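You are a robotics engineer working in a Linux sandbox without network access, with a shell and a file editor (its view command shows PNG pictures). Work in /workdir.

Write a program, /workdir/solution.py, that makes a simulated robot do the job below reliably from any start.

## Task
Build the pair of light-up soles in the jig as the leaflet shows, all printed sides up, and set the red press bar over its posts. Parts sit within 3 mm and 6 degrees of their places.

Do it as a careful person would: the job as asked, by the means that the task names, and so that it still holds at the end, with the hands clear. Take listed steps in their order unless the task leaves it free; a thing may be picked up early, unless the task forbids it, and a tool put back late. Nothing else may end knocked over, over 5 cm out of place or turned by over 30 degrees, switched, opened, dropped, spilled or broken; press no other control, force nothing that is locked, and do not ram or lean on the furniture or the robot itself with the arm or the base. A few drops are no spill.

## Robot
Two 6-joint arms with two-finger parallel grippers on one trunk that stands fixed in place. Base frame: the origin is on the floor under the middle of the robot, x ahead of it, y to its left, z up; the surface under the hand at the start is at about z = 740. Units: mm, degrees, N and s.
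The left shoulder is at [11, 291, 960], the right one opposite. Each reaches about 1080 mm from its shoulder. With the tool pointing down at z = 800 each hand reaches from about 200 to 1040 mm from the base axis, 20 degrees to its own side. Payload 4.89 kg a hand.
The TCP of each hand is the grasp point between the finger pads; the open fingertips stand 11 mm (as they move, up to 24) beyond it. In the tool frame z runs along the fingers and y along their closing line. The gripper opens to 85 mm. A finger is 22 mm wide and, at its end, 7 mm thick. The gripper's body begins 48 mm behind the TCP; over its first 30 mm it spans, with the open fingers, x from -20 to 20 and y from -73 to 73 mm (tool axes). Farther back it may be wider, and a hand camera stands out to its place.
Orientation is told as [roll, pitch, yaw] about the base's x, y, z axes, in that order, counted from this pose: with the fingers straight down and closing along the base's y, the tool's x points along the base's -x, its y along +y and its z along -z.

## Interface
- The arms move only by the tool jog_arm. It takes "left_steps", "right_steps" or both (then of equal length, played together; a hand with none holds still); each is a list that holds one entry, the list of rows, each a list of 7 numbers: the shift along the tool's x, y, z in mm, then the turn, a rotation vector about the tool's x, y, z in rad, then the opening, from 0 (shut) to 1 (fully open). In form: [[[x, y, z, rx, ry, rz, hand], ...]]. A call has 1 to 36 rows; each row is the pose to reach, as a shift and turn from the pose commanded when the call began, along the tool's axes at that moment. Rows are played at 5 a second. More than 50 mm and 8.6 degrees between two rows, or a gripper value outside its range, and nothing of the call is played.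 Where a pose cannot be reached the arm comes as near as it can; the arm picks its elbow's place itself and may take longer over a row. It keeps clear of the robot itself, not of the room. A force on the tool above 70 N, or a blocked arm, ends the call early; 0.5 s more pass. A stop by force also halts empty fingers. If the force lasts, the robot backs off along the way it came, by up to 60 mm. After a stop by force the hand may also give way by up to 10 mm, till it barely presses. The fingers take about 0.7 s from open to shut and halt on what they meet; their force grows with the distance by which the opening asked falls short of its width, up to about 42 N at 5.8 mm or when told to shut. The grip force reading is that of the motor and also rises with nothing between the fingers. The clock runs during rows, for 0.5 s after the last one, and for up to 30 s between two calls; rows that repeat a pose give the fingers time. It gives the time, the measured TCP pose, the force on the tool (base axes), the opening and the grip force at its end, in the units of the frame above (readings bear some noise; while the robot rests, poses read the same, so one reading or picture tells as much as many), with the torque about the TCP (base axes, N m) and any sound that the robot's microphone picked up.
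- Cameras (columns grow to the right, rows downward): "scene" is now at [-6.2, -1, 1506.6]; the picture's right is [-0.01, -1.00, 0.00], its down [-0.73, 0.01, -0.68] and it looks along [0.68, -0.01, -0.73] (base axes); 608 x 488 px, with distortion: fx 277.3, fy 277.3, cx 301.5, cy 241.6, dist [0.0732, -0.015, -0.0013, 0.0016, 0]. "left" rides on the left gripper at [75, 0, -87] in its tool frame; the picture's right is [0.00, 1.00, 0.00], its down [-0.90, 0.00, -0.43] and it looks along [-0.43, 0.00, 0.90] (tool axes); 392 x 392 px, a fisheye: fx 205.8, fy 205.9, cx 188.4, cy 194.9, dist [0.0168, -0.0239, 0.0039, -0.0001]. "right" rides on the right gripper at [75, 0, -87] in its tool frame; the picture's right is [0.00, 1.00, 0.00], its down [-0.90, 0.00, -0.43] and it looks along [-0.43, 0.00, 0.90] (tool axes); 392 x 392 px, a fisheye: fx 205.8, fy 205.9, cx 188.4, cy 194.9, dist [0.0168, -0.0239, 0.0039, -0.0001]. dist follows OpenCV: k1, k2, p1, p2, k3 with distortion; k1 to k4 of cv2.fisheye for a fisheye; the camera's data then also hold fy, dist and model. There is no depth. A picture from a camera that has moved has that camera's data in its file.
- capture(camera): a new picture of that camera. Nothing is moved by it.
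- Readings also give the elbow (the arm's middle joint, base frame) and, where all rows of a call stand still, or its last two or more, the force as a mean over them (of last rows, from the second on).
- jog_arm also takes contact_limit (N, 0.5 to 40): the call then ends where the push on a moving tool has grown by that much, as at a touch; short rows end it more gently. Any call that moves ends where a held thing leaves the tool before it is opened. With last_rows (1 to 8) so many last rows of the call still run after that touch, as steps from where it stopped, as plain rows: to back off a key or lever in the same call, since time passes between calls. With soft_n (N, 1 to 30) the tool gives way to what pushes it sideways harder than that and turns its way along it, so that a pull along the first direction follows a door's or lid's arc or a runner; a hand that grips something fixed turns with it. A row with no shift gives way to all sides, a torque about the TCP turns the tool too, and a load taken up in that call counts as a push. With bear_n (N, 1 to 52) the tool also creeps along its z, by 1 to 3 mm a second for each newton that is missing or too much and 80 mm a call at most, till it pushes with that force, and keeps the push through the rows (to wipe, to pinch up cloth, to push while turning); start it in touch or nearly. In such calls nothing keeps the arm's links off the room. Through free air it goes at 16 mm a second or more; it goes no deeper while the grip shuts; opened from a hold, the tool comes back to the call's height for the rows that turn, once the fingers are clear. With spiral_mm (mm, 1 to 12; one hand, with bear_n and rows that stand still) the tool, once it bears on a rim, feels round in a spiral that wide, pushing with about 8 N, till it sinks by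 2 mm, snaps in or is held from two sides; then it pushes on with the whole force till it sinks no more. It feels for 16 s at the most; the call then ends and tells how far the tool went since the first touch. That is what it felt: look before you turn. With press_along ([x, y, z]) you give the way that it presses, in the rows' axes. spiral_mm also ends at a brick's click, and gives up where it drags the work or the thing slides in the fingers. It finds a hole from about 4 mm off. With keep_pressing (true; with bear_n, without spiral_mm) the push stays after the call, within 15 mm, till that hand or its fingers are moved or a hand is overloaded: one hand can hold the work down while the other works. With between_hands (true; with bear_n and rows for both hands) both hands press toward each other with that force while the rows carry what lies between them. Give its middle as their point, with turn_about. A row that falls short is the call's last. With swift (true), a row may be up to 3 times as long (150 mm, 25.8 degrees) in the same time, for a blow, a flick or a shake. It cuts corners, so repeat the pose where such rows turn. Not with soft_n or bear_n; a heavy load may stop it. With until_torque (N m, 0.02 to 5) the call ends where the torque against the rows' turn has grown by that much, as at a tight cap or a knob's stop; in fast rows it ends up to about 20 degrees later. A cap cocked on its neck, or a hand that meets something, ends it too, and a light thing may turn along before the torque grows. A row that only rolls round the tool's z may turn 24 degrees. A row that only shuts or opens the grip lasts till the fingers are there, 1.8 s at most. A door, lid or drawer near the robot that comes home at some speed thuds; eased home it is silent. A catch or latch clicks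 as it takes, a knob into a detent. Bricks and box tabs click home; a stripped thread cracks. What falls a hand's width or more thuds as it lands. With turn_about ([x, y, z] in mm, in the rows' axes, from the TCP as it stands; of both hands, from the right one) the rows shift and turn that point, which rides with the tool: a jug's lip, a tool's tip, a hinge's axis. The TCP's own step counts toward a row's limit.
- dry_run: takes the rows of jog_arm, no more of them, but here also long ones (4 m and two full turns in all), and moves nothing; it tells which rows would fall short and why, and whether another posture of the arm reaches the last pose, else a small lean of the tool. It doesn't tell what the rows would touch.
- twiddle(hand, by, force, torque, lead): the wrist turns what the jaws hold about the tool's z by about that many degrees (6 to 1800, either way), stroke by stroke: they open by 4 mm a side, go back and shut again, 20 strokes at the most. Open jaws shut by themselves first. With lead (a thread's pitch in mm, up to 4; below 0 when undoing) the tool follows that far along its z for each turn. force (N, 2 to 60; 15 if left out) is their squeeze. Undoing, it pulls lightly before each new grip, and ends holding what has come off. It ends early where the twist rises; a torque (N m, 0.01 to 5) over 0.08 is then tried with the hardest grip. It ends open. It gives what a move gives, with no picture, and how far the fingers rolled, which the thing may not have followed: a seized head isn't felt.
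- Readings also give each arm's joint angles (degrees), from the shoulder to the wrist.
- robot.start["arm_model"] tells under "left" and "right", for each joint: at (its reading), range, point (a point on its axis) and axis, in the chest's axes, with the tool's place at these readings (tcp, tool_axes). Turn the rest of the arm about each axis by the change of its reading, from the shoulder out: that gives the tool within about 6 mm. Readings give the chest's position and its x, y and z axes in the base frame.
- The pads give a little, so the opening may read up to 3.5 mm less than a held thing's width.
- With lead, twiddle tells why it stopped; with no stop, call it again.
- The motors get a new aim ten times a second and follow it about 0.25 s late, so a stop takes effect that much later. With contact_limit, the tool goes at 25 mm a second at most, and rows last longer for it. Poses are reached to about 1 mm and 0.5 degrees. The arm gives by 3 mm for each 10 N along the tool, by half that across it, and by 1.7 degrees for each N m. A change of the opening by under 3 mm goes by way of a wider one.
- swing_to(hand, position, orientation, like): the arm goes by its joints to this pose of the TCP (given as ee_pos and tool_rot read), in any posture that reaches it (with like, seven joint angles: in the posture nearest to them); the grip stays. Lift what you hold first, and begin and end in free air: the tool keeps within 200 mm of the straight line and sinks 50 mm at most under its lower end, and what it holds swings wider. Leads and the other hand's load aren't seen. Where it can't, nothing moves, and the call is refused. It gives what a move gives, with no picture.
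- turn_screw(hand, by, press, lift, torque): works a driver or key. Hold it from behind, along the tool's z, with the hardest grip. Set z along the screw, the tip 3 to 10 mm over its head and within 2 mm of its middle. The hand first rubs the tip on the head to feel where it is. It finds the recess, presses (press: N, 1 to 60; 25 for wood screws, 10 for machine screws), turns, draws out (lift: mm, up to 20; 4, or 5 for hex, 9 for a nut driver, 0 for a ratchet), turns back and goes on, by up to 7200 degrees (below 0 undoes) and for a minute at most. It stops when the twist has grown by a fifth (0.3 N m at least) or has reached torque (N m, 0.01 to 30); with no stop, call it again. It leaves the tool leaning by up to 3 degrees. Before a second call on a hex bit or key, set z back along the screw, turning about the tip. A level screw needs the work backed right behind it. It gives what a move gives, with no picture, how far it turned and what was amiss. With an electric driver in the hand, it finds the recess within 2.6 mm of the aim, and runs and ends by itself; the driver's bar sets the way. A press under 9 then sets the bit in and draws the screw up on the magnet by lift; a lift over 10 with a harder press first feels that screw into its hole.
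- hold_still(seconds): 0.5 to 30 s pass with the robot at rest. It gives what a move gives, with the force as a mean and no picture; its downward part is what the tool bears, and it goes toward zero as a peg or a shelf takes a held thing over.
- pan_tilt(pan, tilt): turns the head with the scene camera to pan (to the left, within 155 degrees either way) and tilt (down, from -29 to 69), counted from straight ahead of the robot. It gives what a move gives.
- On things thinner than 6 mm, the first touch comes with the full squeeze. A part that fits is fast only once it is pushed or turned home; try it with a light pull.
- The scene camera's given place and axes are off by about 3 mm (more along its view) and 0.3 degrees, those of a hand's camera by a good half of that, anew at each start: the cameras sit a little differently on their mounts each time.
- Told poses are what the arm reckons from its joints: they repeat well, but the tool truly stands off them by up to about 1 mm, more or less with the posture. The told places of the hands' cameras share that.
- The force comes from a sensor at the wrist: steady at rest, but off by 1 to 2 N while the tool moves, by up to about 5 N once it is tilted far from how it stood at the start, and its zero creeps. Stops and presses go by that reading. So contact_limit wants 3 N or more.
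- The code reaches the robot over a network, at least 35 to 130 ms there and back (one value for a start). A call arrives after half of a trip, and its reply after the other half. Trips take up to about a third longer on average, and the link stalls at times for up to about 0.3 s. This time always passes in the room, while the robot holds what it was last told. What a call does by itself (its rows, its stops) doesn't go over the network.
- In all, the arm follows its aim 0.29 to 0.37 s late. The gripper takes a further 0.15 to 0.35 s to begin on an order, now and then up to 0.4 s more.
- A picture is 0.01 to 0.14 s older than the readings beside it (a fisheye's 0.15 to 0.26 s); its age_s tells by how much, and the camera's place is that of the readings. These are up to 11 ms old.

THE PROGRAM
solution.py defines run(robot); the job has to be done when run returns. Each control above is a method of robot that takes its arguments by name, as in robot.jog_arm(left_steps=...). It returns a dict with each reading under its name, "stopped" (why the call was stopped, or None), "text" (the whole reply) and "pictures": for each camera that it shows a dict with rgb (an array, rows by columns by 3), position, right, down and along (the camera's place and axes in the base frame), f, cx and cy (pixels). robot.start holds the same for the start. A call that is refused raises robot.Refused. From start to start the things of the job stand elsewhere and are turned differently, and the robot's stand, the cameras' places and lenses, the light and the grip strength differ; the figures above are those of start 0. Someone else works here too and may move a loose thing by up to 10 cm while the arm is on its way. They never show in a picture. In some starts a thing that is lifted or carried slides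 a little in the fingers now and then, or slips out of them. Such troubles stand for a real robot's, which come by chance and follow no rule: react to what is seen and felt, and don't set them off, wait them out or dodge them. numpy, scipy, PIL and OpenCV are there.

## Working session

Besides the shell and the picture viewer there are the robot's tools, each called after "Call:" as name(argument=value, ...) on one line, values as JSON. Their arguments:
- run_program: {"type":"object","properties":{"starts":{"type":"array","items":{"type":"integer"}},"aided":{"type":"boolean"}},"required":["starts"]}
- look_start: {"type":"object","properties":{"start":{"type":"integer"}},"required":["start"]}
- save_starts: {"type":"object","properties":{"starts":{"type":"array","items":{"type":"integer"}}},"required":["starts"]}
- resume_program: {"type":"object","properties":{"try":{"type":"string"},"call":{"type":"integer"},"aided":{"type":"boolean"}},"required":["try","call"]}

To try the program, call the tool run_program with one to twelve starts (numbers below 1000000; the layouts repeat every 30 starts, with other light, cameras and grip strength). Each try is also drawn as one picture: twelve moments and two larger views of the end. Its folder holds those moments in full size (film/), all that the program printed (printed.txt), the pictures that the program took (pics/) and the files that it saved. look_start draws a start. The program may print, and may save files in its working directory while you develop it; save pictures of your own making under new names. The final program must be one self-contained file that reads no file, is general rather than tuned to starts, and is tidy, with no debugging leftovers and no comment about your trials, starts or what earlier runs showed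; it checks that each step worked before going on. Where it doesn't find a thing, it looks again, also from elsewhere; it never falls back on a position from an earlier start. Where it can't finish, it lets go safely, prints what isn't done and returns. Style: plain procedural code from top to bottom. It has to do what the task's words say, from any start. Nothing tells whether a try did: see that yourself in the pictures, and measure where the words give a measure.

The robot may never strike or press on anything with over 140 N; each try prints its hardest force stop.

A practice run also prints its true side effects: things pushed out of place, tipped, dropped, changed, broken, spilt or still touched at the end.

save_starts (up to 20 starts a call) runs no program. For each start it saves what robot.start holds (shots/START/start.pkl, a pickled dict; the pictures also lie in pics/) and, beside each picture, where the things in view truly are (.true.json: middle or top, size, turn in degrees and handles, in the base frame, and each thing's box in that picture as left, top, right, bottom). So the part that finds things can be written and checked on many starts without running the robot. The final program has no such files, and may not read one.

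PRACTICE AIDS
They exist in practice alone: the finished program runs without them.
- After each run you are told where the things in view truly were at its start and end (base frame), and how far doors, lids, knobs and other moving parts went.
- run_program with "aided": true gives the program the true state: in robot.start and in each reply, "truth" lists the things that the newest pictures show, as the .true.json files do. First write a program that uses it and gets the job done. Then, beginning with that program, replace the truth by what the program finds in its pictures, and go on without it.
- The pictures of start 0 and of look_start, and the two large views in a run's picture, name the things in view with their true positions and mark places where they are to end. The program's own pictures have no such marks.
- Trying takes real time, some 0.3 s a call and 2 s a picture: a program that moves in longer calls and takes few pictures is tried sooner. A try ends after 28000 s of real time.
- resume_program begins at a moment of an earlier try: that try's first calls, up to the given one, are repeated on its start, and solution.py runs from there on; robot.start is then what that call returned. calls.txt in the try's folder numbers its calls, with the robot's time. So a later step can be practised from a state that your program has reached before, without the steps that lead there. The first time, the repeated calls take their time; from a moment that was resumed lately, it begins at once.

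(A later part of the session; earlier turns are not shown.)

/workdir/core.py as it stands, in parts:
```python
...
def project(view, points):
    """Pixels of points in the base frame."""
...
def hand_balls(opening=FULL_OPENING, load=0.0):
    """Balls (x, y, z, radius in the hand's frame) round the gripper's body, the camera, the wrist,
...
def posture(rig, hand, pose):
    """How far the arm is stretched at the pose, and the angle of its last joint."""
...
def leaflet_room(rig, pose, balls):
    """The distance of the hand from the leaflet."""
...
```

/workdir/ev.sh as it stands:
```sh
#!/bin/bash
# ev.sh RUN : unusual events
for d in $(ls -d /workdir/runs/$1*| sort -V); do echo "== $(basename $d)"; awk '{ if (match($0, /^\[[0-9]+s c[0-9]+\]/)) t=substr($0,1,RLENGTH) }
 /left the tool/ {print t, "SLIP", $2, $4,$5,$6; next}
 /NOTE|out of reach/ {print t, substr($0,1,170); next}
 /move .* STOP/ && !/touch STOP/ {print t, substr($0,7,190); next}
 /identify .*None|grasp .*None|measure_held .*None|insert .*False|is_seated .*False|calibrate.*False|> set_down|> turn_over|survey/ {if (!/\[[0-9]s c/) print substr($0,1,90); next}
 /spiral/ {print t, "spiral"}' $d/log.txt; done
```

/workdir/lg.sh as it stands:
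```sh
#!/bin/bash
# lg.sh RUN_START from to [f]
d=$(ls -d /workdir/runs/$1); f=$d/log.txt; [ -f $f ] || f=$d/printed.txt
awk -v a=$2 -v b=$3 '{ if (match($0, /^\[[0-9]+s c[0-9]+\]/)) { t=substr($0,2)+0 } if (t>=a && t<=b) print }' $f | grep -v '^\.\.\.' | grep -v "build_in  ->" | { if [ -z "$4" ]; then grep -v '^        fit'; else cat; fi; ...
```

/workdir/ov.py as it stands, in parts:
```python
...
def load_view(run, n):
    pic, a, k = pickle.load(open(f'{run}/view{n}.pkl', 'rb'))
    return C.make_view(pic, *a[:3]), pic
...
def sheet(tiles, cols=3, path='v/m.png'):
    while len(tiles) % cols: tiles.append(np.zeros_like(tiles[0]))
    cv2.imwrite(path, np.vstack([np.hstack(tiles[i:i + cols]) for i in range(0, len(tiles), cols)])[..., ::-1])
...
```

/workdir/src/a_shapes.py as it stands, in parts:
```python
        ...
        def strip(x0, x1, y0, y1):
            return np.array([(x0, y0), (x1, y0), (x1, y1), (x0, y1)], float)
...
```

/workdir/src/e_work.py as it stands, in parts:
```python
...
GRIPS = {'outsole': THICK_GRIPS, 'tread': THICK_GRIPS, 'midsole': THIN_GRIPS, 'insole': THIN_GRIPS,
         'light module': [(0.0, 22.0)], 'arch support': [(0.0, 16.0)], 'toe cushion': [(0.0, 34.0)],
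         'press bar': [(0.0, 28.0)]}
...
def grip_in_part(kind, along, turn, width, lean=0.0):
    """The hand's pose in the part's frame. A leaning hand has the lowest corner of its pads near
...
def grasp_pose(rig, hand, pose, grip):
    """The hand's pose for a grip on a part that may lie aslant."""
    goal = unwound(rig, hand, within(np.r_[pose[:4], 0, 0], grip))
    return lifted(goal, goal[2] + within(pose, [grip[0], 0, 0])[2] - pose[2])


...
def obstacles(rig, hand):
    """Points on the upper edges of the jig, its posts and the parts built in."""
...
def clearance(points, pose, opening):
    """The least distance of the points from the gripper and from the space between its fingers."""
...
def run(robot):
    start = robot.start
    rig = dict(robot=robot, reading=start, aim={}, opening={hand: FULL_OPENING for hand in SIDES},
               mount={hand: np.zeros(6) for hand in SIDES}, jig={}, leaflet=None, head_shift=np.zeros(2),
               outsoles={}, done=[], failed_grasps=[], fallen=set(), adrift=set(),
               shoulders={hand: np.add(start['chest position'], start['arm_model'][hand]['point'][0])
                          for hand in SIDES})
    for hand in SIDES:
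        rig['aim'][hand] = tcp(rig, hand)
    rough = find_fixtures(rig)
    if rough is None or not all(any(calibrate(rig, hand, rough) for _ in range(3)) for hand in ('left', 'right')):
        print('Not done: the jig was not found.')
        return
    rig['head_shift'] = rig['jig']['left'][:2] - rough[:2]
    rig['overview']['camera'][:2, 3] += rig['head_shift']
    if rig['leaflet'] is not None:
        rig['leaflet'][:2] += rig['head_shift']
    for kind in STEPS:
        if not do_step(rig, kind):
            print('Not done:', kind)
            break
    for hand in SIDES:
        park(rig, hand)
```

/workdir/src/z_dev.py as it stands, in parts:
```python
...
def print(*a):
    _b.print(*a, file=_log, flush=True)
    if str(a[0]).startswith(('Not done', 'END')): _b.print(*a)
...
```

Call:
run_program(starts=[12,13,14,15,16,17,18,19,20,21], aided=true)

```text
start 12: the program ran to its end; ended at 650 s after 377 calls; force stops 0; side effects: none; picture: runs/013_start12/film.png
truly, at the start (base frame, mm): left outsole middle [675.0, 67.0, 749.0], turned -109.0 degrees; light module middle [605.0, 691.0, 746.0], turned -86.0 degrees; arch support middle [929.0, 87.0, 746.0], turned -123.0 degrees; toe cushion middle [872.0, -74.0, 746.0], turned -56.0 degrees; left midsole middle [742.0, 559.0, 759.0], turned -96.0 degrees; left insole middle [738.0, -165.0, 758.0], turned -96.0 degrees; right outsole middle [711.0, 428.0, 749.0], turned -99.0 degrees; light module middle [850.0, 295.0, 746.0], turned 136.0 degrees; arch support middle [917.0, 267.0, 746.0], turned 86.0 degrees; toe cushion middle [1000.0, 9.0, 746.0], turned 80.0 degrees; right midsole middle [745.0, -72.0, 759.0], turned -93.0 degrees; right insole middle [748.0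, 651.0, 758.0], turned -93.0 degrees; press bar middle [709.0, -263.0, 752.0], turned 170.0 degrees; wooden rest middle [738.0, -118.0, 748.0], turned -94.0 degrees
truly, at the end (base frame, mm): left outsole middle [716.0, 303.0, 757.0], turned -90.0 degrees; left midsole middle [716.0, 302.0, 760.0], turned -91.0 degrees; left insole middle [715.0, 303.0, 766.0], turned -91.0 degrees; right outsole middle [716.0, 197.0, 757.0], turned -90.0 degrees; right insole middle [715.0, 197.0, 766.0], turned -90.0 degrees; press bar middle [670.0, 250.0, 780.0], turned -90.0 degrees; wooden rest middle [742.0, 605.0, 748.0], turned -94.0 degrees
END [650s c377] 13 done; views 77 cpu 28

start 13: the program ran to its end; ended at 540 s after 311 calls; force stops 0; side effects: none; picture: runs/013_start13/film.png
truly, at the start (base frame, mm): left outsole middle [689.0, -21.0, 749.0], turned 111.0 degrees; light module middle [784.0, 555.0, 746.0], turned 134.0 degrees; arch support middle [842.0, -204.0, 746.0], turned 111.0 degrees; toe cushion middle [760.0, -404.0, 746.0], turned 76.0 degrees; left midsole middle [582.0, 459.0, 759.0], turned -93.0 degrees; left insole middle [591.0, -250.0, 758.0], turned -90.0 degrees; right outsole middle [521.0, 335.0, 749.0], turned -102.0 degrees; light module middle [695.0, 303.0, 746.0], turned -100.0 degrees; arch support middle [844.0, -81.0, 746.0], turned -54.0 degrees; toe cushion middle [727.0, -204.0, 746.0], turned 91.0 degrees; right midsole middle [588.0, -157.0, 759.0], turned -87.0 degrees; right insole middle [584.0, 552.0, 758.0], turned -90.0 degrees; press bar middle [576.0, -335.0, 752.0], turned -3.0 degrees; wooden rest middle [587.0, -203.0, 748.0], turned -88.0 degrees; leaflet middle [940.0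, 250.0, 873.0], turned -83.0 degrees; wooden rest middle [580.0, 505.0, 748.0], turned -91.0 degrees
truly, at the end (base frame, mm): left outsole middle [616.0, 202.0, 757.0], turned -90.0 degrees; left insole middle [615.0, 203.0, 766.0], turned -90.0 degrees; right outsole middle [616.0, 97.0, 757.0], turned -90.0 degrees; right insole middle [616.0, 98.0, 766.0], turned -90.0 degrees; press bar middle [571.0, 149.0, 780.0], turned 90.0 degrees; wooden rest middle [580.0, 506.0, 748.0], turned -91.0 degrees
END [540s c311] 13 done; views 68 cpu 20

start 14: the program ran to its end; ended at 541 s after 320 calls; force stops 0; side effects: none; picture: runs/013_start14/film.png
truly, at the start (base frame, mm): left outsole middle [587.0, -66.0, 749.0], turned -95.0 degrees; light module middle [670.0, 282.0, 746.0], turned -134.0 degrees; arch support middle [816.0, 77.0, 746.0], turned -122.0 degrees; toe cushion middle [763.0, -152.0, 746.0], turned -61.0 degrees; left midsole middle [791.0, 317.0, 759.0], turned -90.0 degrees; left insole middle [614.0, -286.0, 758.0], turned -107.0 degrees; right outsole middle [577.0, 593.0, 749.0], turned 115.0 degrees; light module middle [853.0, 10.0, 746.0], turned 35.0 degrees; arch support middle [865.0, -189.0, 746.0], turned 64.0 degrees; toe cushion middle [837.0, -305.0, 746.0], turned -136.0 degrees; right midsole middle [639.0, -197.0, 759.0], turned -104.0 degrees; right insole middle [790.0, 410.0, 758.0], turned -87.0 degrees; press bar middle [772.0, -422.0, 752.0], turned 157.0 degrees; wooden rest middle [624.0, -241.0, 748.0], turned -105.0 degrees
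truly, at the end (base frame, mm): left outsole middle [665.0, 152.0, 757.0], turned -90.0 degrees; left insole middle [664.0, 152.0, 766.0], turned -90.0 degrees; right outsole middle [666.0, 47.0, 757.0], turned -90.0 degrees; right insole middle [665.0, 47.0, 766.0], turned -90.0 degrees; press bar middle [620.0, 99.0, 780.0], turned -90.0 degrees
END [541s c320] 13 done; views 71 cpu 21

start 15: the program ran to its end; ended at 237 s after 126 calls; force stops 0; side effects: none; picture: runs/013_start15/film.png
truly, at the start (base frame, mm): left outsole middle [695.0, -86.0, 749.0], turned -103.0 degrees; light module middle [823.0, 397.0, 746.0], turned -94.0 degrees; arch support middle [867.0, -109.0, 746.0], turned 146.0 degrees; toe cushion middle [972.0, -253.0, 746.0], turned -25.0 degrees; left midsole middle [692.0, 432.0, 759.0], turned -66.0 degrees; left insole middle [725.0, -308.0, 758.0], turned -61.0 degrees; right outsole middle [661.0, 284.0, 749.0], turned -84.0 degrees; light module middle [788.0, 241.0, 746.0], turned 91.0 degrees; arch support middle [897.0, 57.0, 746.0], turned -5.0 degrees; toe cushion middle [988.0, -376.0, 746.0], turned 64.0 degrees; right midsole middle [678.0, -228.0, 759.0], turned -58.0 degrees; right insole middle [652.0, 516.0, 758.0], turned -63.0 degrees; press bar middle [715.0, -468.0, 752.0], turned -23.0 degrees; wooden rest middle [699.0, -269.0, 748.0], turned -59.0 degrees
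truly, at the end (base frame, mm): left outsole middle [765.0, 152.0, 757.0], turned -90.0 degrees; light module middle [711.0, 152.0, 758.0], turned -89.0 degrees; arch support middle [867.0, -109.0, 746.0], turned 146.0 degrees; toe cushion middle [972.0, -253.0, 746.0], turned -25.0 degrees; left midsole middle [692.0, 432.0, 759.0], turned -66.0 degrees; left insole middle [725.0, -308.0, 758.0], turned -61.0 degrees; right outsole middle [765.0, 47.0, 757.0], turned -90.0 degrees; light module middle [788.0, 241.0, 746.0], turned 91.0 degrees; arch support middle [897.0, 57.0, 746.0], turned -5.0 degrees; toe cushion middle [988.0, -376.0, 746.0], turned 64.0 degrees; right midsole middle [678.0, -228.0, 759.0], turned -58.0 degrees; right insole middle [652.0, 516.0, 758.0], turned -63.0 degrees; press bar middle [715.0, -468.0, 752.0], turned -23.0 degrees; wooden rest middle [669.0, 473.0, 748.0], turned -65.0 degrees
Not done: light module
END [237s c126] 3 done; views 37 cpu 10

start 16: the program ran to its end; ended at 630 s after 341 calls; force stops 0; side effects: none; picture: runs/013_start16/film.png
truly, at the start (base frame, mm): left outsole middle [579.0, 33.0, 749.0], turned -96.0 degrees; light module middle [792.0, 272.0, 746.0], turned -75.0 degrees; arch support middle [790.0, -81.0, 746.0], turned 110.0 degrees; toe cushion middle [787.0, 132.0, 746.0], turned -146.0 degrees; left midsole middle [567.0, 507.0, 759.0], turned -116.0 degrees; left insole middle [532.0, -183.0, 758.0], turned -110.0 degrees; right outsole middle [813.0, 490.0, 749.0], turned 1.0 degrees; light module middle [857.0, 347.0, 746.0], turned -140.0 degrees; arch support middle [707.0, -210.0, 746.0], turned -130.0 degrees; toe cushion middle [989.0, -101.0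, 746.0], turned -1.0 degrees; right midsole middle [561.0, -95.0, 759.0], turned -107.0 degrees; right insole middle [605.0, 592.0, 758.0], turned -113.0 degrees; press bar middle [579.0, -358.0, 752.0], turned -28.0 degrees; wooden rest middle [544.0, -138.0, 748.0], turned -108.0 degrees
truly, at the end (base frame, mm): left outsole middle [665.0, 253.0, 757.0], turned -90.0 degrees; left insole middle [665.0, 252.0, 766.0], turned -90.0 degrees; right outsole middle [666.0, 147.0, 757.0], turned -90.0 degrees; right midsole middle [665.0, 148.0, 760.0], turned -90.0 degrees; right insole middle [665.0, 147.0, 766.0], turned -90.0 degrees; press bar middle [620.0, 200.0, 780.0], turned 90.0 degrees; wooden rest middle [584.0, 551.0, 748.0], turned -114.0 degrees
END [630s c341] 13 done; views 73 cpu 21

start 17: the program ran to its end; ended at 602 s after 331 calls; force stops 0; side effects: none; picture: runs/013_start17/film.png
truly, at the start (base frame, mm): left outsole middle [476.0, 6.0, 749.0], turned 63.0 degrees; light module middle [443.0, 345.0, 746.0], turned -154.0 degrees; arch support middle [740.0, 111.0, 746.0], turned 176.0 degrees; toe cushion middle [682.0, -104.0, 746.0], turned 129.0 degrees; left midsole middle [507.0, 516.0, 759.0], turned -123.0 degrees; left insole middle [537.0, -231.0, 758.0], turned -78.0 degrees; right outsole middle [707.0, 376.0, 749.0], turned -93.0 degrees; light module middle [899.0, 526.0, 746.0], turned -96.0 degrees; arch support middle [785.0, 167.0, 746.0], turned 149.0 degrees; toe cushion middle [929.0, -48.0, 746.0], turned -84.0 degrees; right midsole middle [515.0, -141.0, 759.0], turned -75.0 degrees; right insole middle [556.0, 596.0, 758.0], turned -120.0 degrees; press bar middle [772.0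, -297.0, 752.0], turned 2.0 degrees; wooden rest middle [523.0, -186.0, 748.0], turned -76.0 degrees
truly, at the end (base frame, mm): left outsole middle [616.0, 253.0, 757.0], turned -90.0 degrees; left insole middle [615.0, 253.0, 766.0], turned -90.0 degrees; right outsole middle [615.0, 147.0, 757.0], turned -90.0 degrees; right insole middle [614.0, 148.0, 766.0], turned -90.0 degrees; press bar middle [570.0, 200.0, 780.0], turned 90.0 degrees; wooden rest middle [529.0, 558.0, 748.0], turned -121.0 degrees; green last middle [620.0, -870.0, 773.0], turned -102.0 degrees
END [602s c331] 13 done; views 71 cpu 22

start 18: the program ran to its end; ended at 256 s after 136 calls; force stops 0; side effects: none; picture: runs/013_start18/film.png
truly, at the start (base frame, mm): left outsole middle [552.0, -110.0, 749.0], turned -89.0 degrees; light module middle [764.0, 205.0, 746.0], turned -104.0 degrees; arch support middle [748.0, -69.0, 746.0], turned -177.0 degrees; toe cushion middle [745.0, -158.0, 746.0], turned 21.0 degrees; left midsole middle [608.0, 274.0, 759.0], turned -88.0 degrees; left insole middle [566.0, -297.0, 758.0], turned -92.0 degrees; right outsole middle [757.0, 68.0, 749.0], turned -173.0 degrees; light module middle [750.0, 266.0, 746.0], turned -81.0 degrees; arch support middle [619.0, -450.0, 746.0], turned -129.0 degrees; toe cushion middle [869.0, -217.0, 746.0], turned 136.0 degrees; right midsole middle [567.0, -204.0, 759.0], turned -89.0 degrees; right insole middle [602.0, 367.0, 758.0], turned -85.0 degrees; press bar middle [710.0, -381.0, 752.0], turned -3.0 degrees; wooden rest middle [602.0, 320.0, 748.0], turned -86.0 degrees; wooden rest middle [563.0, -251.0, 748.0], turned -91.0 degrees; leaflet middle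 [925.0, 46.0, 873.0], turned -89.0 degrees
truly, at the end (base frame, mm): left outsole middle [615.0, 152.0, 757.0], turned -90.0 degrees; light module middle [764.0, 205.0, 746.0], turned -104.0 degrees; arch support middle [748.0, -69.0, 746.0], turned -177.0 degrees; toe cushion middle [745.0, -158.0, 746.0], turned 21.0 degrees; left midsole middle [608.0, 274.0, 759.0], turned -88.0 degrees; left insole middle [566.0, -297.0, 758.0], turned -92.0 degrees; right outsole middle [757.0, 68.0, 749.0], turned -173.0 degrees; light module middle [750.0, 266.0, 746.0], turned -81.0 degrees; arch support middle [619.0, -450.0, 746.0], turned -129.0 degrees; toe cushion middle [869.0, -217.0, 746.0], turned 136.0 degrees; right midsole middle [567.0, -204.0, 759.0], turned -89.0 degrees; right insole middle [602.0, 367.0, 758.0], turned -85.0 degrees; press bar middle [710.0, -381.0, 752.0], turned -3.0 degrees; wooden rest middle [602.0, 320.0, 748.0], turned -86.0 degrees; wooden rest middle [563.0, -251.0, 748.0], turned -91.0 degrees
Not done: outsole
END [256s c136] 1 done; views 49 cpu 22

start 19: the program ran to its end; ended at 552 s after 336 calls; force stops 0; side effects: none; picture: runs/013_start19/film.png
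truly, at the start (base frame, mm): left outsole middle [595.0, -35.0, 749.0], turned 73.0 degrees; light module middle [739.0, 180.0, 746.0], turned 132.0 degrees; arch support middle [718.0, -306.0, 746.0], turned -101.0 degrees; toe cushion middle [819.0, 219.0, 746.0], turned 100.0 degrees; left midsole middle [635.0, 509.0, 759.0], turned -120.0 degrees; left insole middle [579.0, -252.0, 758.0], turned -96.0 degrees; right outsole middle [681.0, 366.0, 749.0], turned -78.0 degrees; light module middle [739.0, 268.0, 746.0], turned 40.0 degrees; arch support middle [792.0, -6.0, 746.0], turned -86.0 degrees; toe cushion middle [707.0, -145.0, 746.0], turned 144.0 degrees; right midsole middle [586.0, -159.0, 759.0], turned -93.0 degrees; right insole middle [680.0, 591.0, 758.0], turned -117.0 degrees; press bar middle [644.0, -396.0, 752.0], turned 3.0 degrees; wooden rest middle [580.0, -205.0, 748.0], turned -94.0 degrees; wooden rest middle [655.0, 551.0, 748.0], turned -119.0 degrees
truly, at the end (base frame, mm): left outsole middle [616.0, 202.0, 757.0], turned -90.0 degrees; left midsole middle [615.0, 202.0, 760.0], turned -90.0 degrees; left insole middle [616.0, 203.0, 766.0], turned -90.0 degrees; right outsole middle [616.0, 97.0, 757.0], turned -90.0 degrees; right insole middle [615.0, 98.0, 766.0], turned -90.0 degrees; press bar middle [570.0, 150.0, 780.0], turned 90.0 degrees; wooden rest middle [655.0, 551.0, 748.0], turned -119.0 degrees
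END [552s c336] 13 done; views 73 cpu 22

start 20: the program ran to its end; ended at 572 s after 330 calls; force stops 0; side effects: none; picture: runs/013_start20/film.png
truly, at the start (base frame, mm): left outsole middle [707.0, -53.0, 749.0], turned -96.0 degrees; light module middle [843.0, 163.0, 746.0], turned -16.0 degrees; arch support middle [973.0, -153.0, 746.0], turned -140.0 degrees; toe cushion middle [847.0, 28.0, 746.0], turned -65.0 degrees; left midsole middle [644.0, 503.0, 759.0], turned -62.0 degrees; left insole middle [678.0, -284.0, 758.0], turned -79.0 degrees; right outsole middle [643.0, 332.0, 749.0], turned -73.0 degrees; light module middle [823.0, 613.0, 746.0], turned -33.0 degrees; arch support middle [836.0, -189.0, 746.0], turned 139.0 degrees; toe cushion middle [806.0, -246.0, 746.0], turned -61.0 degrees; right midsole middle [658.0, -194.0, 759.0], turned -76.0 degrees; right insole middle [598.0, 584.0, 758.0], turned -59.0 degrees; press bar middle [916.0, -327.0, 752.0], turned 93.0 degrees; wooden rest middle [665.0, -240.0, 748.0], turned -77.0 degrees; wooden rest middle [618.0, 542.0, 748.0], turned -61.0 degrees
truly, at the end (base frame, mm): left outsole middle [716.0, 202.0, 757.0], turned -90.0 degrees; left insole middle [715.0, 202.0, 766.0], turned -89.0 degrees; right outsole middle [715.0, 97.0, 757.0], turned -90.0 degrees; right insole middle [715.0, 97.0, 766.0], turned -90.0 degrees; press bar middle [671.0, 149.0, 780.0], turned -90.0 degrees; wooden rest middle [618.0, 542.0, 748.0], turned -61.0 degrees
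END [572s c330] 13 done; views 70 cpu 24

start 21: the program ran to its end; ended at 643 s after 362 calls; force stops 0; side effects: none; picture: runs/013_start21/film.png
truly, at the start (base frame, mm): left outsole middle [584.0, -56.0, 749.0], turned -82.0 degrees; light module middle [720.0, 308.0, 746.0], turned -35.0 degrees; arch support middle [819.0, 3.0, 746.0], turned -49.0 degrees; toe cushion middle [903.0, -129.0, 746.0], turned -136.0 degrees; left midsole middle [739.0, 448.0, 759.0], turned -98.0 degrees; left insole middle [669.0, -265.0, 758.0], turned -88.0 degrees; right outsole middle [856.0, 290.0, 749.0], turned -165.0 degrees; light module middle [738.0, 635.0, 746.0], turned 3.0 degrees; arch support middle [803.0, -235.0, 746.0], turned -140.0 degrees; toe cushion middle [811.0, -153.0, 746.0], turned 63.0 degrees; right midsole middle [663.0, -172.0, 759.0], turned -85.0 degrees; right insole middle [750.0, 540.0, 758.0], turned -95.0 degrees; press bar middle [702.0, -401.0, 752.0], turned 151.0 degrees; wooden rest middle [663.0, -219.0, 748.0], turned -86.0 degrees; wooden rest middle [742.0, 494.0, 748.0], turned -97.0 degrees
truly, at the end (base frame, mm): left outsole middle [716.0, 203.0, 757.0], turned -90.0 degrees; left insole middle [715.0, 203.0, 766.0], turned -90.0 degrees; right outsole middle [716.0, 97.0, 757.0], turned -90.0 degrees; right insole middle [715.0, 97.0, 766.0], turned -90.0 degrees; press bar middle [670.0, 150.0, 780.0], turned -90.0 degrees; wooden rest middle [742.0, 494.0, 748.0], turned -97.0 degrees
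END [643s c362] 13 done; views 77 cpu 30
```

```bash
cd /workdir && ./ev.sh 013 | grep -v "identify" | cut -c1-120; W=150 ./lg.sh 013_start15 140 160 f | grep -v move | head -14;  W=150 ./lg.sh 013_start18 100 125 f | grep -v move| head -14
```

```text
== 013_start12
[189s c115] > set_down [ left arch support left (929.81 86.96 740.31 146.91 0.05 0.02) (-8
[280s c170] > set_down [ right toe cushion left (872.53 -73.47 739.66 0.02 0.02 0.04) (0.2
[358s c208] > set_down [ right toe cushion right (999.47 9.08 740.78 -0.03 -0.26 0.07) (10
[425s c247] SLIP left (777.9 302.4 793
[465s c273]       move right  STOP (755 179.9 844.4 0.2 -0.2 0.1) want (774.91 196.88 808.1 0.2 0 0) F [0.9, -0.3, -0.3]
[590s c347] > set_down [ right press bar left (709.5 -262.96 740.49 169.97 -0 -0.01) (0.02
== 013_start13
== 013_start14
[95s c54]   grasp [] -> None 
== 013_start15
[172s c97]   survey [] ->  
== 013_start16
[162s c92]   grasp [] -> None 
[225s c126] move right spiral STOP (650.5 250.7 783.5 180.1 5.9 -1.1) want  F [1.2, 1.0, 1.5] T [0.03, 0.08, -0.02] gap 
[359s c190] > set_down [ right toe cushion right (988.99 -100.17 741.16 -0.05 -0.22 0.08) 
[517s c280]       move right  STOP (705.1 233 845.2 0.2 -0.2 0.2) want (725.21 253.74 812.5 0.22 0 0) F [0.0, -0.4, 1.3]
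== 013_start17
[334s c182] > set_down [ right toe cushion right (929.35 -49.08 741.09 -0.05 -0.17 0.08) (
== 013_start18
[102s c54]   survey [] ->  
== 013_start19
[89s c49]   is_seated [right outsole left] -> False 
== 013_start20
[217s c122] > set_down [ right arch support left (973.69 -152.77 740.24 129.92 -0.03 -0.01
[461s c269]       move right  STOP (752.6 182.8 844.3 -0 -0.2 0.2) want (776.59 203.34 812.5 0.16 0 0) F [0.2, 0.0, 0.4]
== 013_start21
[131s c73]   grasp [] -> None 
[249s c143]   grasp [] -> None 
[271s c153] > set_down [ left arch support right (820.55 1.48 739.53 41.18 0 -0.09) (-0.25
[334s c188] > set_down [ right toe cushion left (811.66 -152.36 741.22 -0.08 0 -0) (0.03 0
[536s c302]       move right  STOP (752.3 183 844.3 0.1 -0.1 0.2) want (775.72 203.6 812 0.16 0 0) F [-0.1, 0.1, -0.4] T
[146s c82]   insert  -> True 
        fit [21, 22] (710.53 152.3 752.54 0.07 1.54 -0.27) q=0.80
      offset [ 0.04  0.02  0.01  0.37  1.54 -0.27] 0.8
        print light module 0.099
        fit [22] (764.99 152.7 748.55 -0.28 -0.02 0) q=0.80
[155s c89]   is_seated [left light module left] -> True 
        truth [('light mod', [711.0, 152.0, 758.0], 1.0, 0), ('light mod', [788.0, 241.0, 746.0], 181.0, 0)]
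[155s c89] > inspect [ light module (781.59 242.59 740 165 0 0)] {}
        fit [23] (788.15 241.57 741 1.21 -0.03 -0) q=0.89
        fit [23] (788.16 241.62 739.82 44.14 0 0) q=0.42
        fit [23] (788.17 241.64 740.17 65.28 -0.01 -0) q=0.50
        fit [23] (788.18 241.65 739.94 118.58 0 0) q=0.51
[157s c91]   identify [light module] -> [left (788.15 241.57 741 1.21 -0.03 -0)] 
        truth [('light mod', [711.0, 152.0, 758.0], 1.0, 0), ('light mod', [788.0, 241.0, 746.0], 181.0, 0)]
[102s c54]   survey [] ->  
        truth []
[102s c54] > inspect [ outsole (755.76 69.76 740 -84 0 0)] {}
        fit [15] (759.46 69.07 740.29 -82.2 -0.05 0.14) q=0.45
        fit [15] (758.32 68.87 740.3 -82.59 -0.09 0.01) q=0.88
[108s c56]   identify [outsole] -> [right (758.32 68.87 740.3 -82.59 -0.09 0.01)] 
        truth [('left outs', [615.0, 152.0, 757.0], 0.0, 0), ('right out', [757.0, 68.0, 749.0], -83.0, 0)]
[108s c56]   inspect  -> None 
[108s c56] > inspect [ outsole (695.76 141.76 740 162 0 0)] {}
        fit [16] (759.23 68.83 740.29 -82.35 -0.19 0.14) q=0.55
        fit [16] (758.12 68.69 740.24 -82.64 -0.08 0.02) q=0.90
[110s c58]   identify [outsole] -> [right (758.12 68.69 740.24 -82.64 -0.08 0.02)] 
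        truth [('left outs', [615.0, 152.0, 757.0], 0.0, 0), ('right out', [757.0, 68.0, 749.0], -83.0, 0)]
[110s c58]   inspect  -> None 
```

```bash
cd /workdir && cat > t_plan.py <<'EOF'
import sys, pickle, glob, numpy as np, core as C
np.set_printoptions(precision=1, suppress=True, linewidth=200)
def load(run, call):
    run = glob.glob(f'runs/{run}')[0]
    return pickle.load(open(f'{run}/rig{call}.pkl','rb'))[0]
if __name__ == '__main__':
  for run, call, kind, side, pose in (('013_start15', 89, 'light module', 'right', [788.15,241.57,741,1.21,0,0]), ('013_start18', 54, 'outsole', 'right', [758.3,68.9,740.3,-82.6,0,0])):
    rig = load(run, call); pose = np.array(pose); print(run, rig['jig']['left'], rig['leaflet'])
    for hand in C.SIDES:
      fixed = C.obstacles(rig, hand)
      for along, width in C.GRIPS[kind]:
        for turn in range(0, 360, 90 if kind in C.INSERTS else 180):
            w = width if turn % 180 == 0 else 28.2
            goal = C.grasp_pose(rig, hand, pose, C.grip_in_part(kind, along, turn, w))
            print(' ', hand, along, turn, np.array(C.posture(rig, hand, goal)), 'leaf', round(C.leaflet_room(rig, goal, C.hand_balls(w+9)),1), 'clear', round(C.clearance(fixed, goal, w+9),1), round(C.clearance(fixed, goal, w+5),1))
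EOF
python3 t_plan.py; W=260 ./lg.sh 013_start12 420 430 | grep -A1 -B2 "left the"; grep "STOP (755 179.9" runs/013_start12/log.txt | cut -c100-400
```

```text
013_start15 [764.7 100.  740.5   0.    0.    0. ] [1001.6   91.9  740.     0.     0.     0. ]
  left 0.0 0 [640.    4.7] leaf 182.2 clear -10.0 -9.4
  left 0.0 90 [639.9  94.7] leaf 162.0 clear 0.1 0.1
  left 0.0 180 [ 640.  -175.3] leaf 146.2 clear -10.0 -9.4
  left 0.0 270 [639.9 -85.3] leaf 162.0 clear 0.1 0.1
  right 0.0 0 [876.4 -33.2] leaf 182.2 clear -10.1 -8.5
  right 0.0 90 [876.3  56.8] leaf 162.0 clear 1.0 1.0
  right 0.0 180 [876.4 146.8] leaf 146.2 clear -10.1 -8.5
  right 0.0 270 [ 876.3 -123.2] leaf 162.0 clear 1.0 1.0
013_start18 [615.8 100.5 740.2   0.    0.    0. ] [827.7  52.4 740.    0.    0.    0. ]
  left -28.0 0 [656.5 -67.7] leaf 26.5 clear -3.0 -1.2
  left -28.0 180 [656.5 112.3] leaf 26.5 clear -3.0 -1.2
  left 38.0 0 [693.9 -63.3] leaf 12.9 clear -1.9 -0.1
  left 38.0 180 [693.9 116.7] leaf 12.9 clear -1.9 -0.1
  left -55.0 0 [642.2 -69.6] leaf 29.4 clear -6.3 -4.6
  left -55.0 180 [642.2 110.4] leaf 29.4 clear -6.3 -4.6
  right -28.0 0 [ 757.  -110.3] leaf 26.5 clear -2.6 -0.9
  right -28.0 180 [757.   69.7] leaf 26.5 clear -2.6 -0.9
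  right 38.0 0 [ 726.2 -106. ] leaf 12.9 clear -1.7 0.1
  right 38.0 180 [726.2  74. ] leaf 12.9 clear -1.7 0.1
  right -55.0 0 [ 770.6 -112. ] leaf 29.4 clear -5.8 -4.1
  right -55.0 180 [770.6  68. ] leaf 29.4 clear -5.8 -4.1
      move left touch STOP (778 302.1 787.9 -0.6 0 0) want (777.63 302.19 785.3 -0.58 0 0) F [0.0, 0.4, 2.0] gap 0.0  
      pressed 60 -0.4
      move left  STOP (777.9 302.4 793 -0.5 0.1 0) want (655.65 303.6 808.3 -0.58 0 0) F [0.0, -0.1, -0.2] gap 2.0 : the held thing left the tool; the commanded pose is now the  
      move left touch STOP (777.8 302 788.3 -0.6 0 0) want (777.9 302.4 785.3 -0.5 0.1 0) F [0.3, 0.3, 0.3] gap 1.5  
.3, -0.3] T [0.03, 0.09, 0.0] gap 2.4  ['right hand out of reach, approached as far as the arm can: row 5 (row 5: joint 3 at its end (1 is at the shoulder); short by 26.0 mm and 0.0 degrees)']
```

```bash
cd /workdir && cat > t_where.py <<'EOF'
"""t_where.py run:x:y:first:last:half ... : the hand view (numbers first..last) nearest above a point"""
import sys, glob, pickle, numpy as np, cv2, core as C, ov
tiles=[]
for a in sys.argv[1:]:
    r,x,y,n0,n1,half = a.split(':'); run = glob.glob(f'runs/{r}*')[0]; p=np.array([float(x),float(y),755.]); best=None
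    for n in range(int(n0), int(n1)+1):
        try: pic = pickle.load(open(f'{run}/view{n}.pkl','rb'))[0]
        except Exception: continue
        if pic['model']!='fisheye': continue
        d = np.linalg.norm(np.array(pic['position'])-p-[0,0,180])
        if best is None or d<best[0]: best=d,n
    v,_=ov.load_view(run,best[1]); c=C.project(v,p); h=float(half); s=200/h
    M=np.array([[s,0,200-s*c[0]],[0,s,200-s*c[1]]]); img=cv2.warpAffine(np.clip(v['image'],0,255).astype(np.uint8),M,(400,400),flags=cv2.INTER_CUBIC)
    cv2.putText(img,f'{r} v{best[1]}',(4,16),0,0.5,(255,255,0),1); tiles.append(img); print(r,best)
ov.sheet(tiles, min(4,len(tiles)))
EOF
for s in 3 5 2; do grep -n "Not done" runs/012_start$s/log.txt | head -4 | tr '\n' ' '; echo; done
python3 - <<'EOF'
import re
for s in (2,3,5):
    last=0
    for l in open(f'/workdir/runs/012_start{s}/log.txt'):
        m=re.match(r'\s+fit \[(\d+)',l)
        if m: last=int(m.group(1))
        if 'Not done' in l or 'DROP' in l: print(s,last,l.strip()[:32], end=' | ')
    print()
EOF
```

```text
591:Not done (dev) arch support [767s c413] 
514:Not done (dev) arch support [641s c379] 1111:Not done (dev) midsole [1096s c642] 
619:Not done (dev) light module [504s c283] 1245:Not done (dev) arch support [947s c554] 1785:Not done (dev) midsole [1320s c764] 2204:Not done (dev) press bar [1698s c966] 
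2 9 DROP at row 3 of 12 | 2 29 DROP at row 8 of 13 | 2 33 DROP at row 4 of 10 | 2 61 Not done (dev) light module [504 | 2 63 DROP at row 3 of 12 | 2 67 DROP at row 2 of 9 | 2 140 Not done (dev) arch support [947 | 2 142 DROP at row 3 of 15 | 2 147 DROP at row 4 of 13 | 2 162 DROP at row 6 of 11 | 2 206 Not done (dev) midsole [1320s c7 | 2 210 DROP at row 9 of 16 | 2 221 DROP at row 11 of 16 | 2 259 Not done (dev) press bar [1698s  | 
3 9 DROP at row 3 of 12 | 3 28 DROP at row 5 of 11 | 3 34 DROP at row 2 of 8 | 3 54 DROP at row 5 of 17 | 3 94 Not done (dev) arch support [767 | 3 97 DROP at row 6 of 19 | 3 102 DROP at row 12 of 17 | 3 121 DROP at row 3 of 12 | 3 139 DROP at row 5 of 17 | 3 152 DROP at row 7 of 12 | 
5 9 DROP at row 7 of 12 | 5 29 DROP at row 3 of 15 | 5 34 DROP at row 6 of 14 | 5 49 DROP at row 4 of 13 | 5 57 DROP at row 4 of 12 | 5 87 Not done (dev) arch support [641 | 5 92 DROP at row 1 of 15 | 5 96 DROP at row 5 of 10 | 5 112 DROP at row 7 of 12 | 5 165 Not done (dev) midsole [1096s c6 | 5 169 DROP at row 10 of 17 | 5 181 DROP at row 2 of 20 | 
```

```bash
cd /workdir && python3 t_where.py 012_start3:636:-10:55:94:60 012_start5:718:-47:57:87:60 012_start2:618:-21:163:206:120 012_start5:685:-68:113:165:120; grep -A3 "Not done (dev) midsole" /dev/null; W=140 ./lg.sh 012_start2 1123 1160 f | grep -v "move\|truth" | cut -c1-130 | head -16
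```

```text
012_start3 (np.float64(113.75420871334828), 56)
012_start5 (np.float64(68.61435709820503), 60)
012_start2 (np.float64(9.118113840043867), 183)
012_start5 (np.float64(4.396589587396121), 163)
[1123s c644]   is_seated [right midsole right] -> False 
[1123s c644] > inspect [ midsole (615.3 101 740.33 0.27 0 0)] {}
        fit [164] (615.12 -15.91 756.54 5.75 0.12 0.12) q=0.36
        fit [164] (612.98 -11.65 755.68 12.55 0.02 -0.04) q=0.26
        fit [164] (617.86 -26.78 739.68 5.47 0.07 0.11) q=0.34
        fit [164] (617.98 -27.92 739.91 5.32 0.05 0.06) q=0.38
        fit [164] (614.66 -9.53 759.93 6.63 -1.2 17.48) q=0.69
        fit [164] (614.79 -9.64 760.55 7.41 -2.45 18.9) q=0.92
        fit [164] (614.67 -9.42 760.07 6.74 -1.36 17.52) q=0.70
        fit [164] (614.79 -9.61 760.6 7.41 -2.45 18.92) q=0.92
        fit [164] (614.67 -9.28 760.28 6.82 -1.49 17.58) q=0.71
        fit [164] (614.78 -9.57 760.64 7.42 -2.47 18.92) q=0.92
[1132s c648]   identify [midsole] -> [right (614.79 -9.64 760.55 7.41 -2.45 18.9)] 
        print midsole 0.1
[1132s c648]   find_blotch [midsole] -> [(610.74 -9.01 760 7.13 0 0) 66.37] 
        fit [165] (615.28 -10.22 756.7 7.41 0.11 0.03) q=0.31
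```

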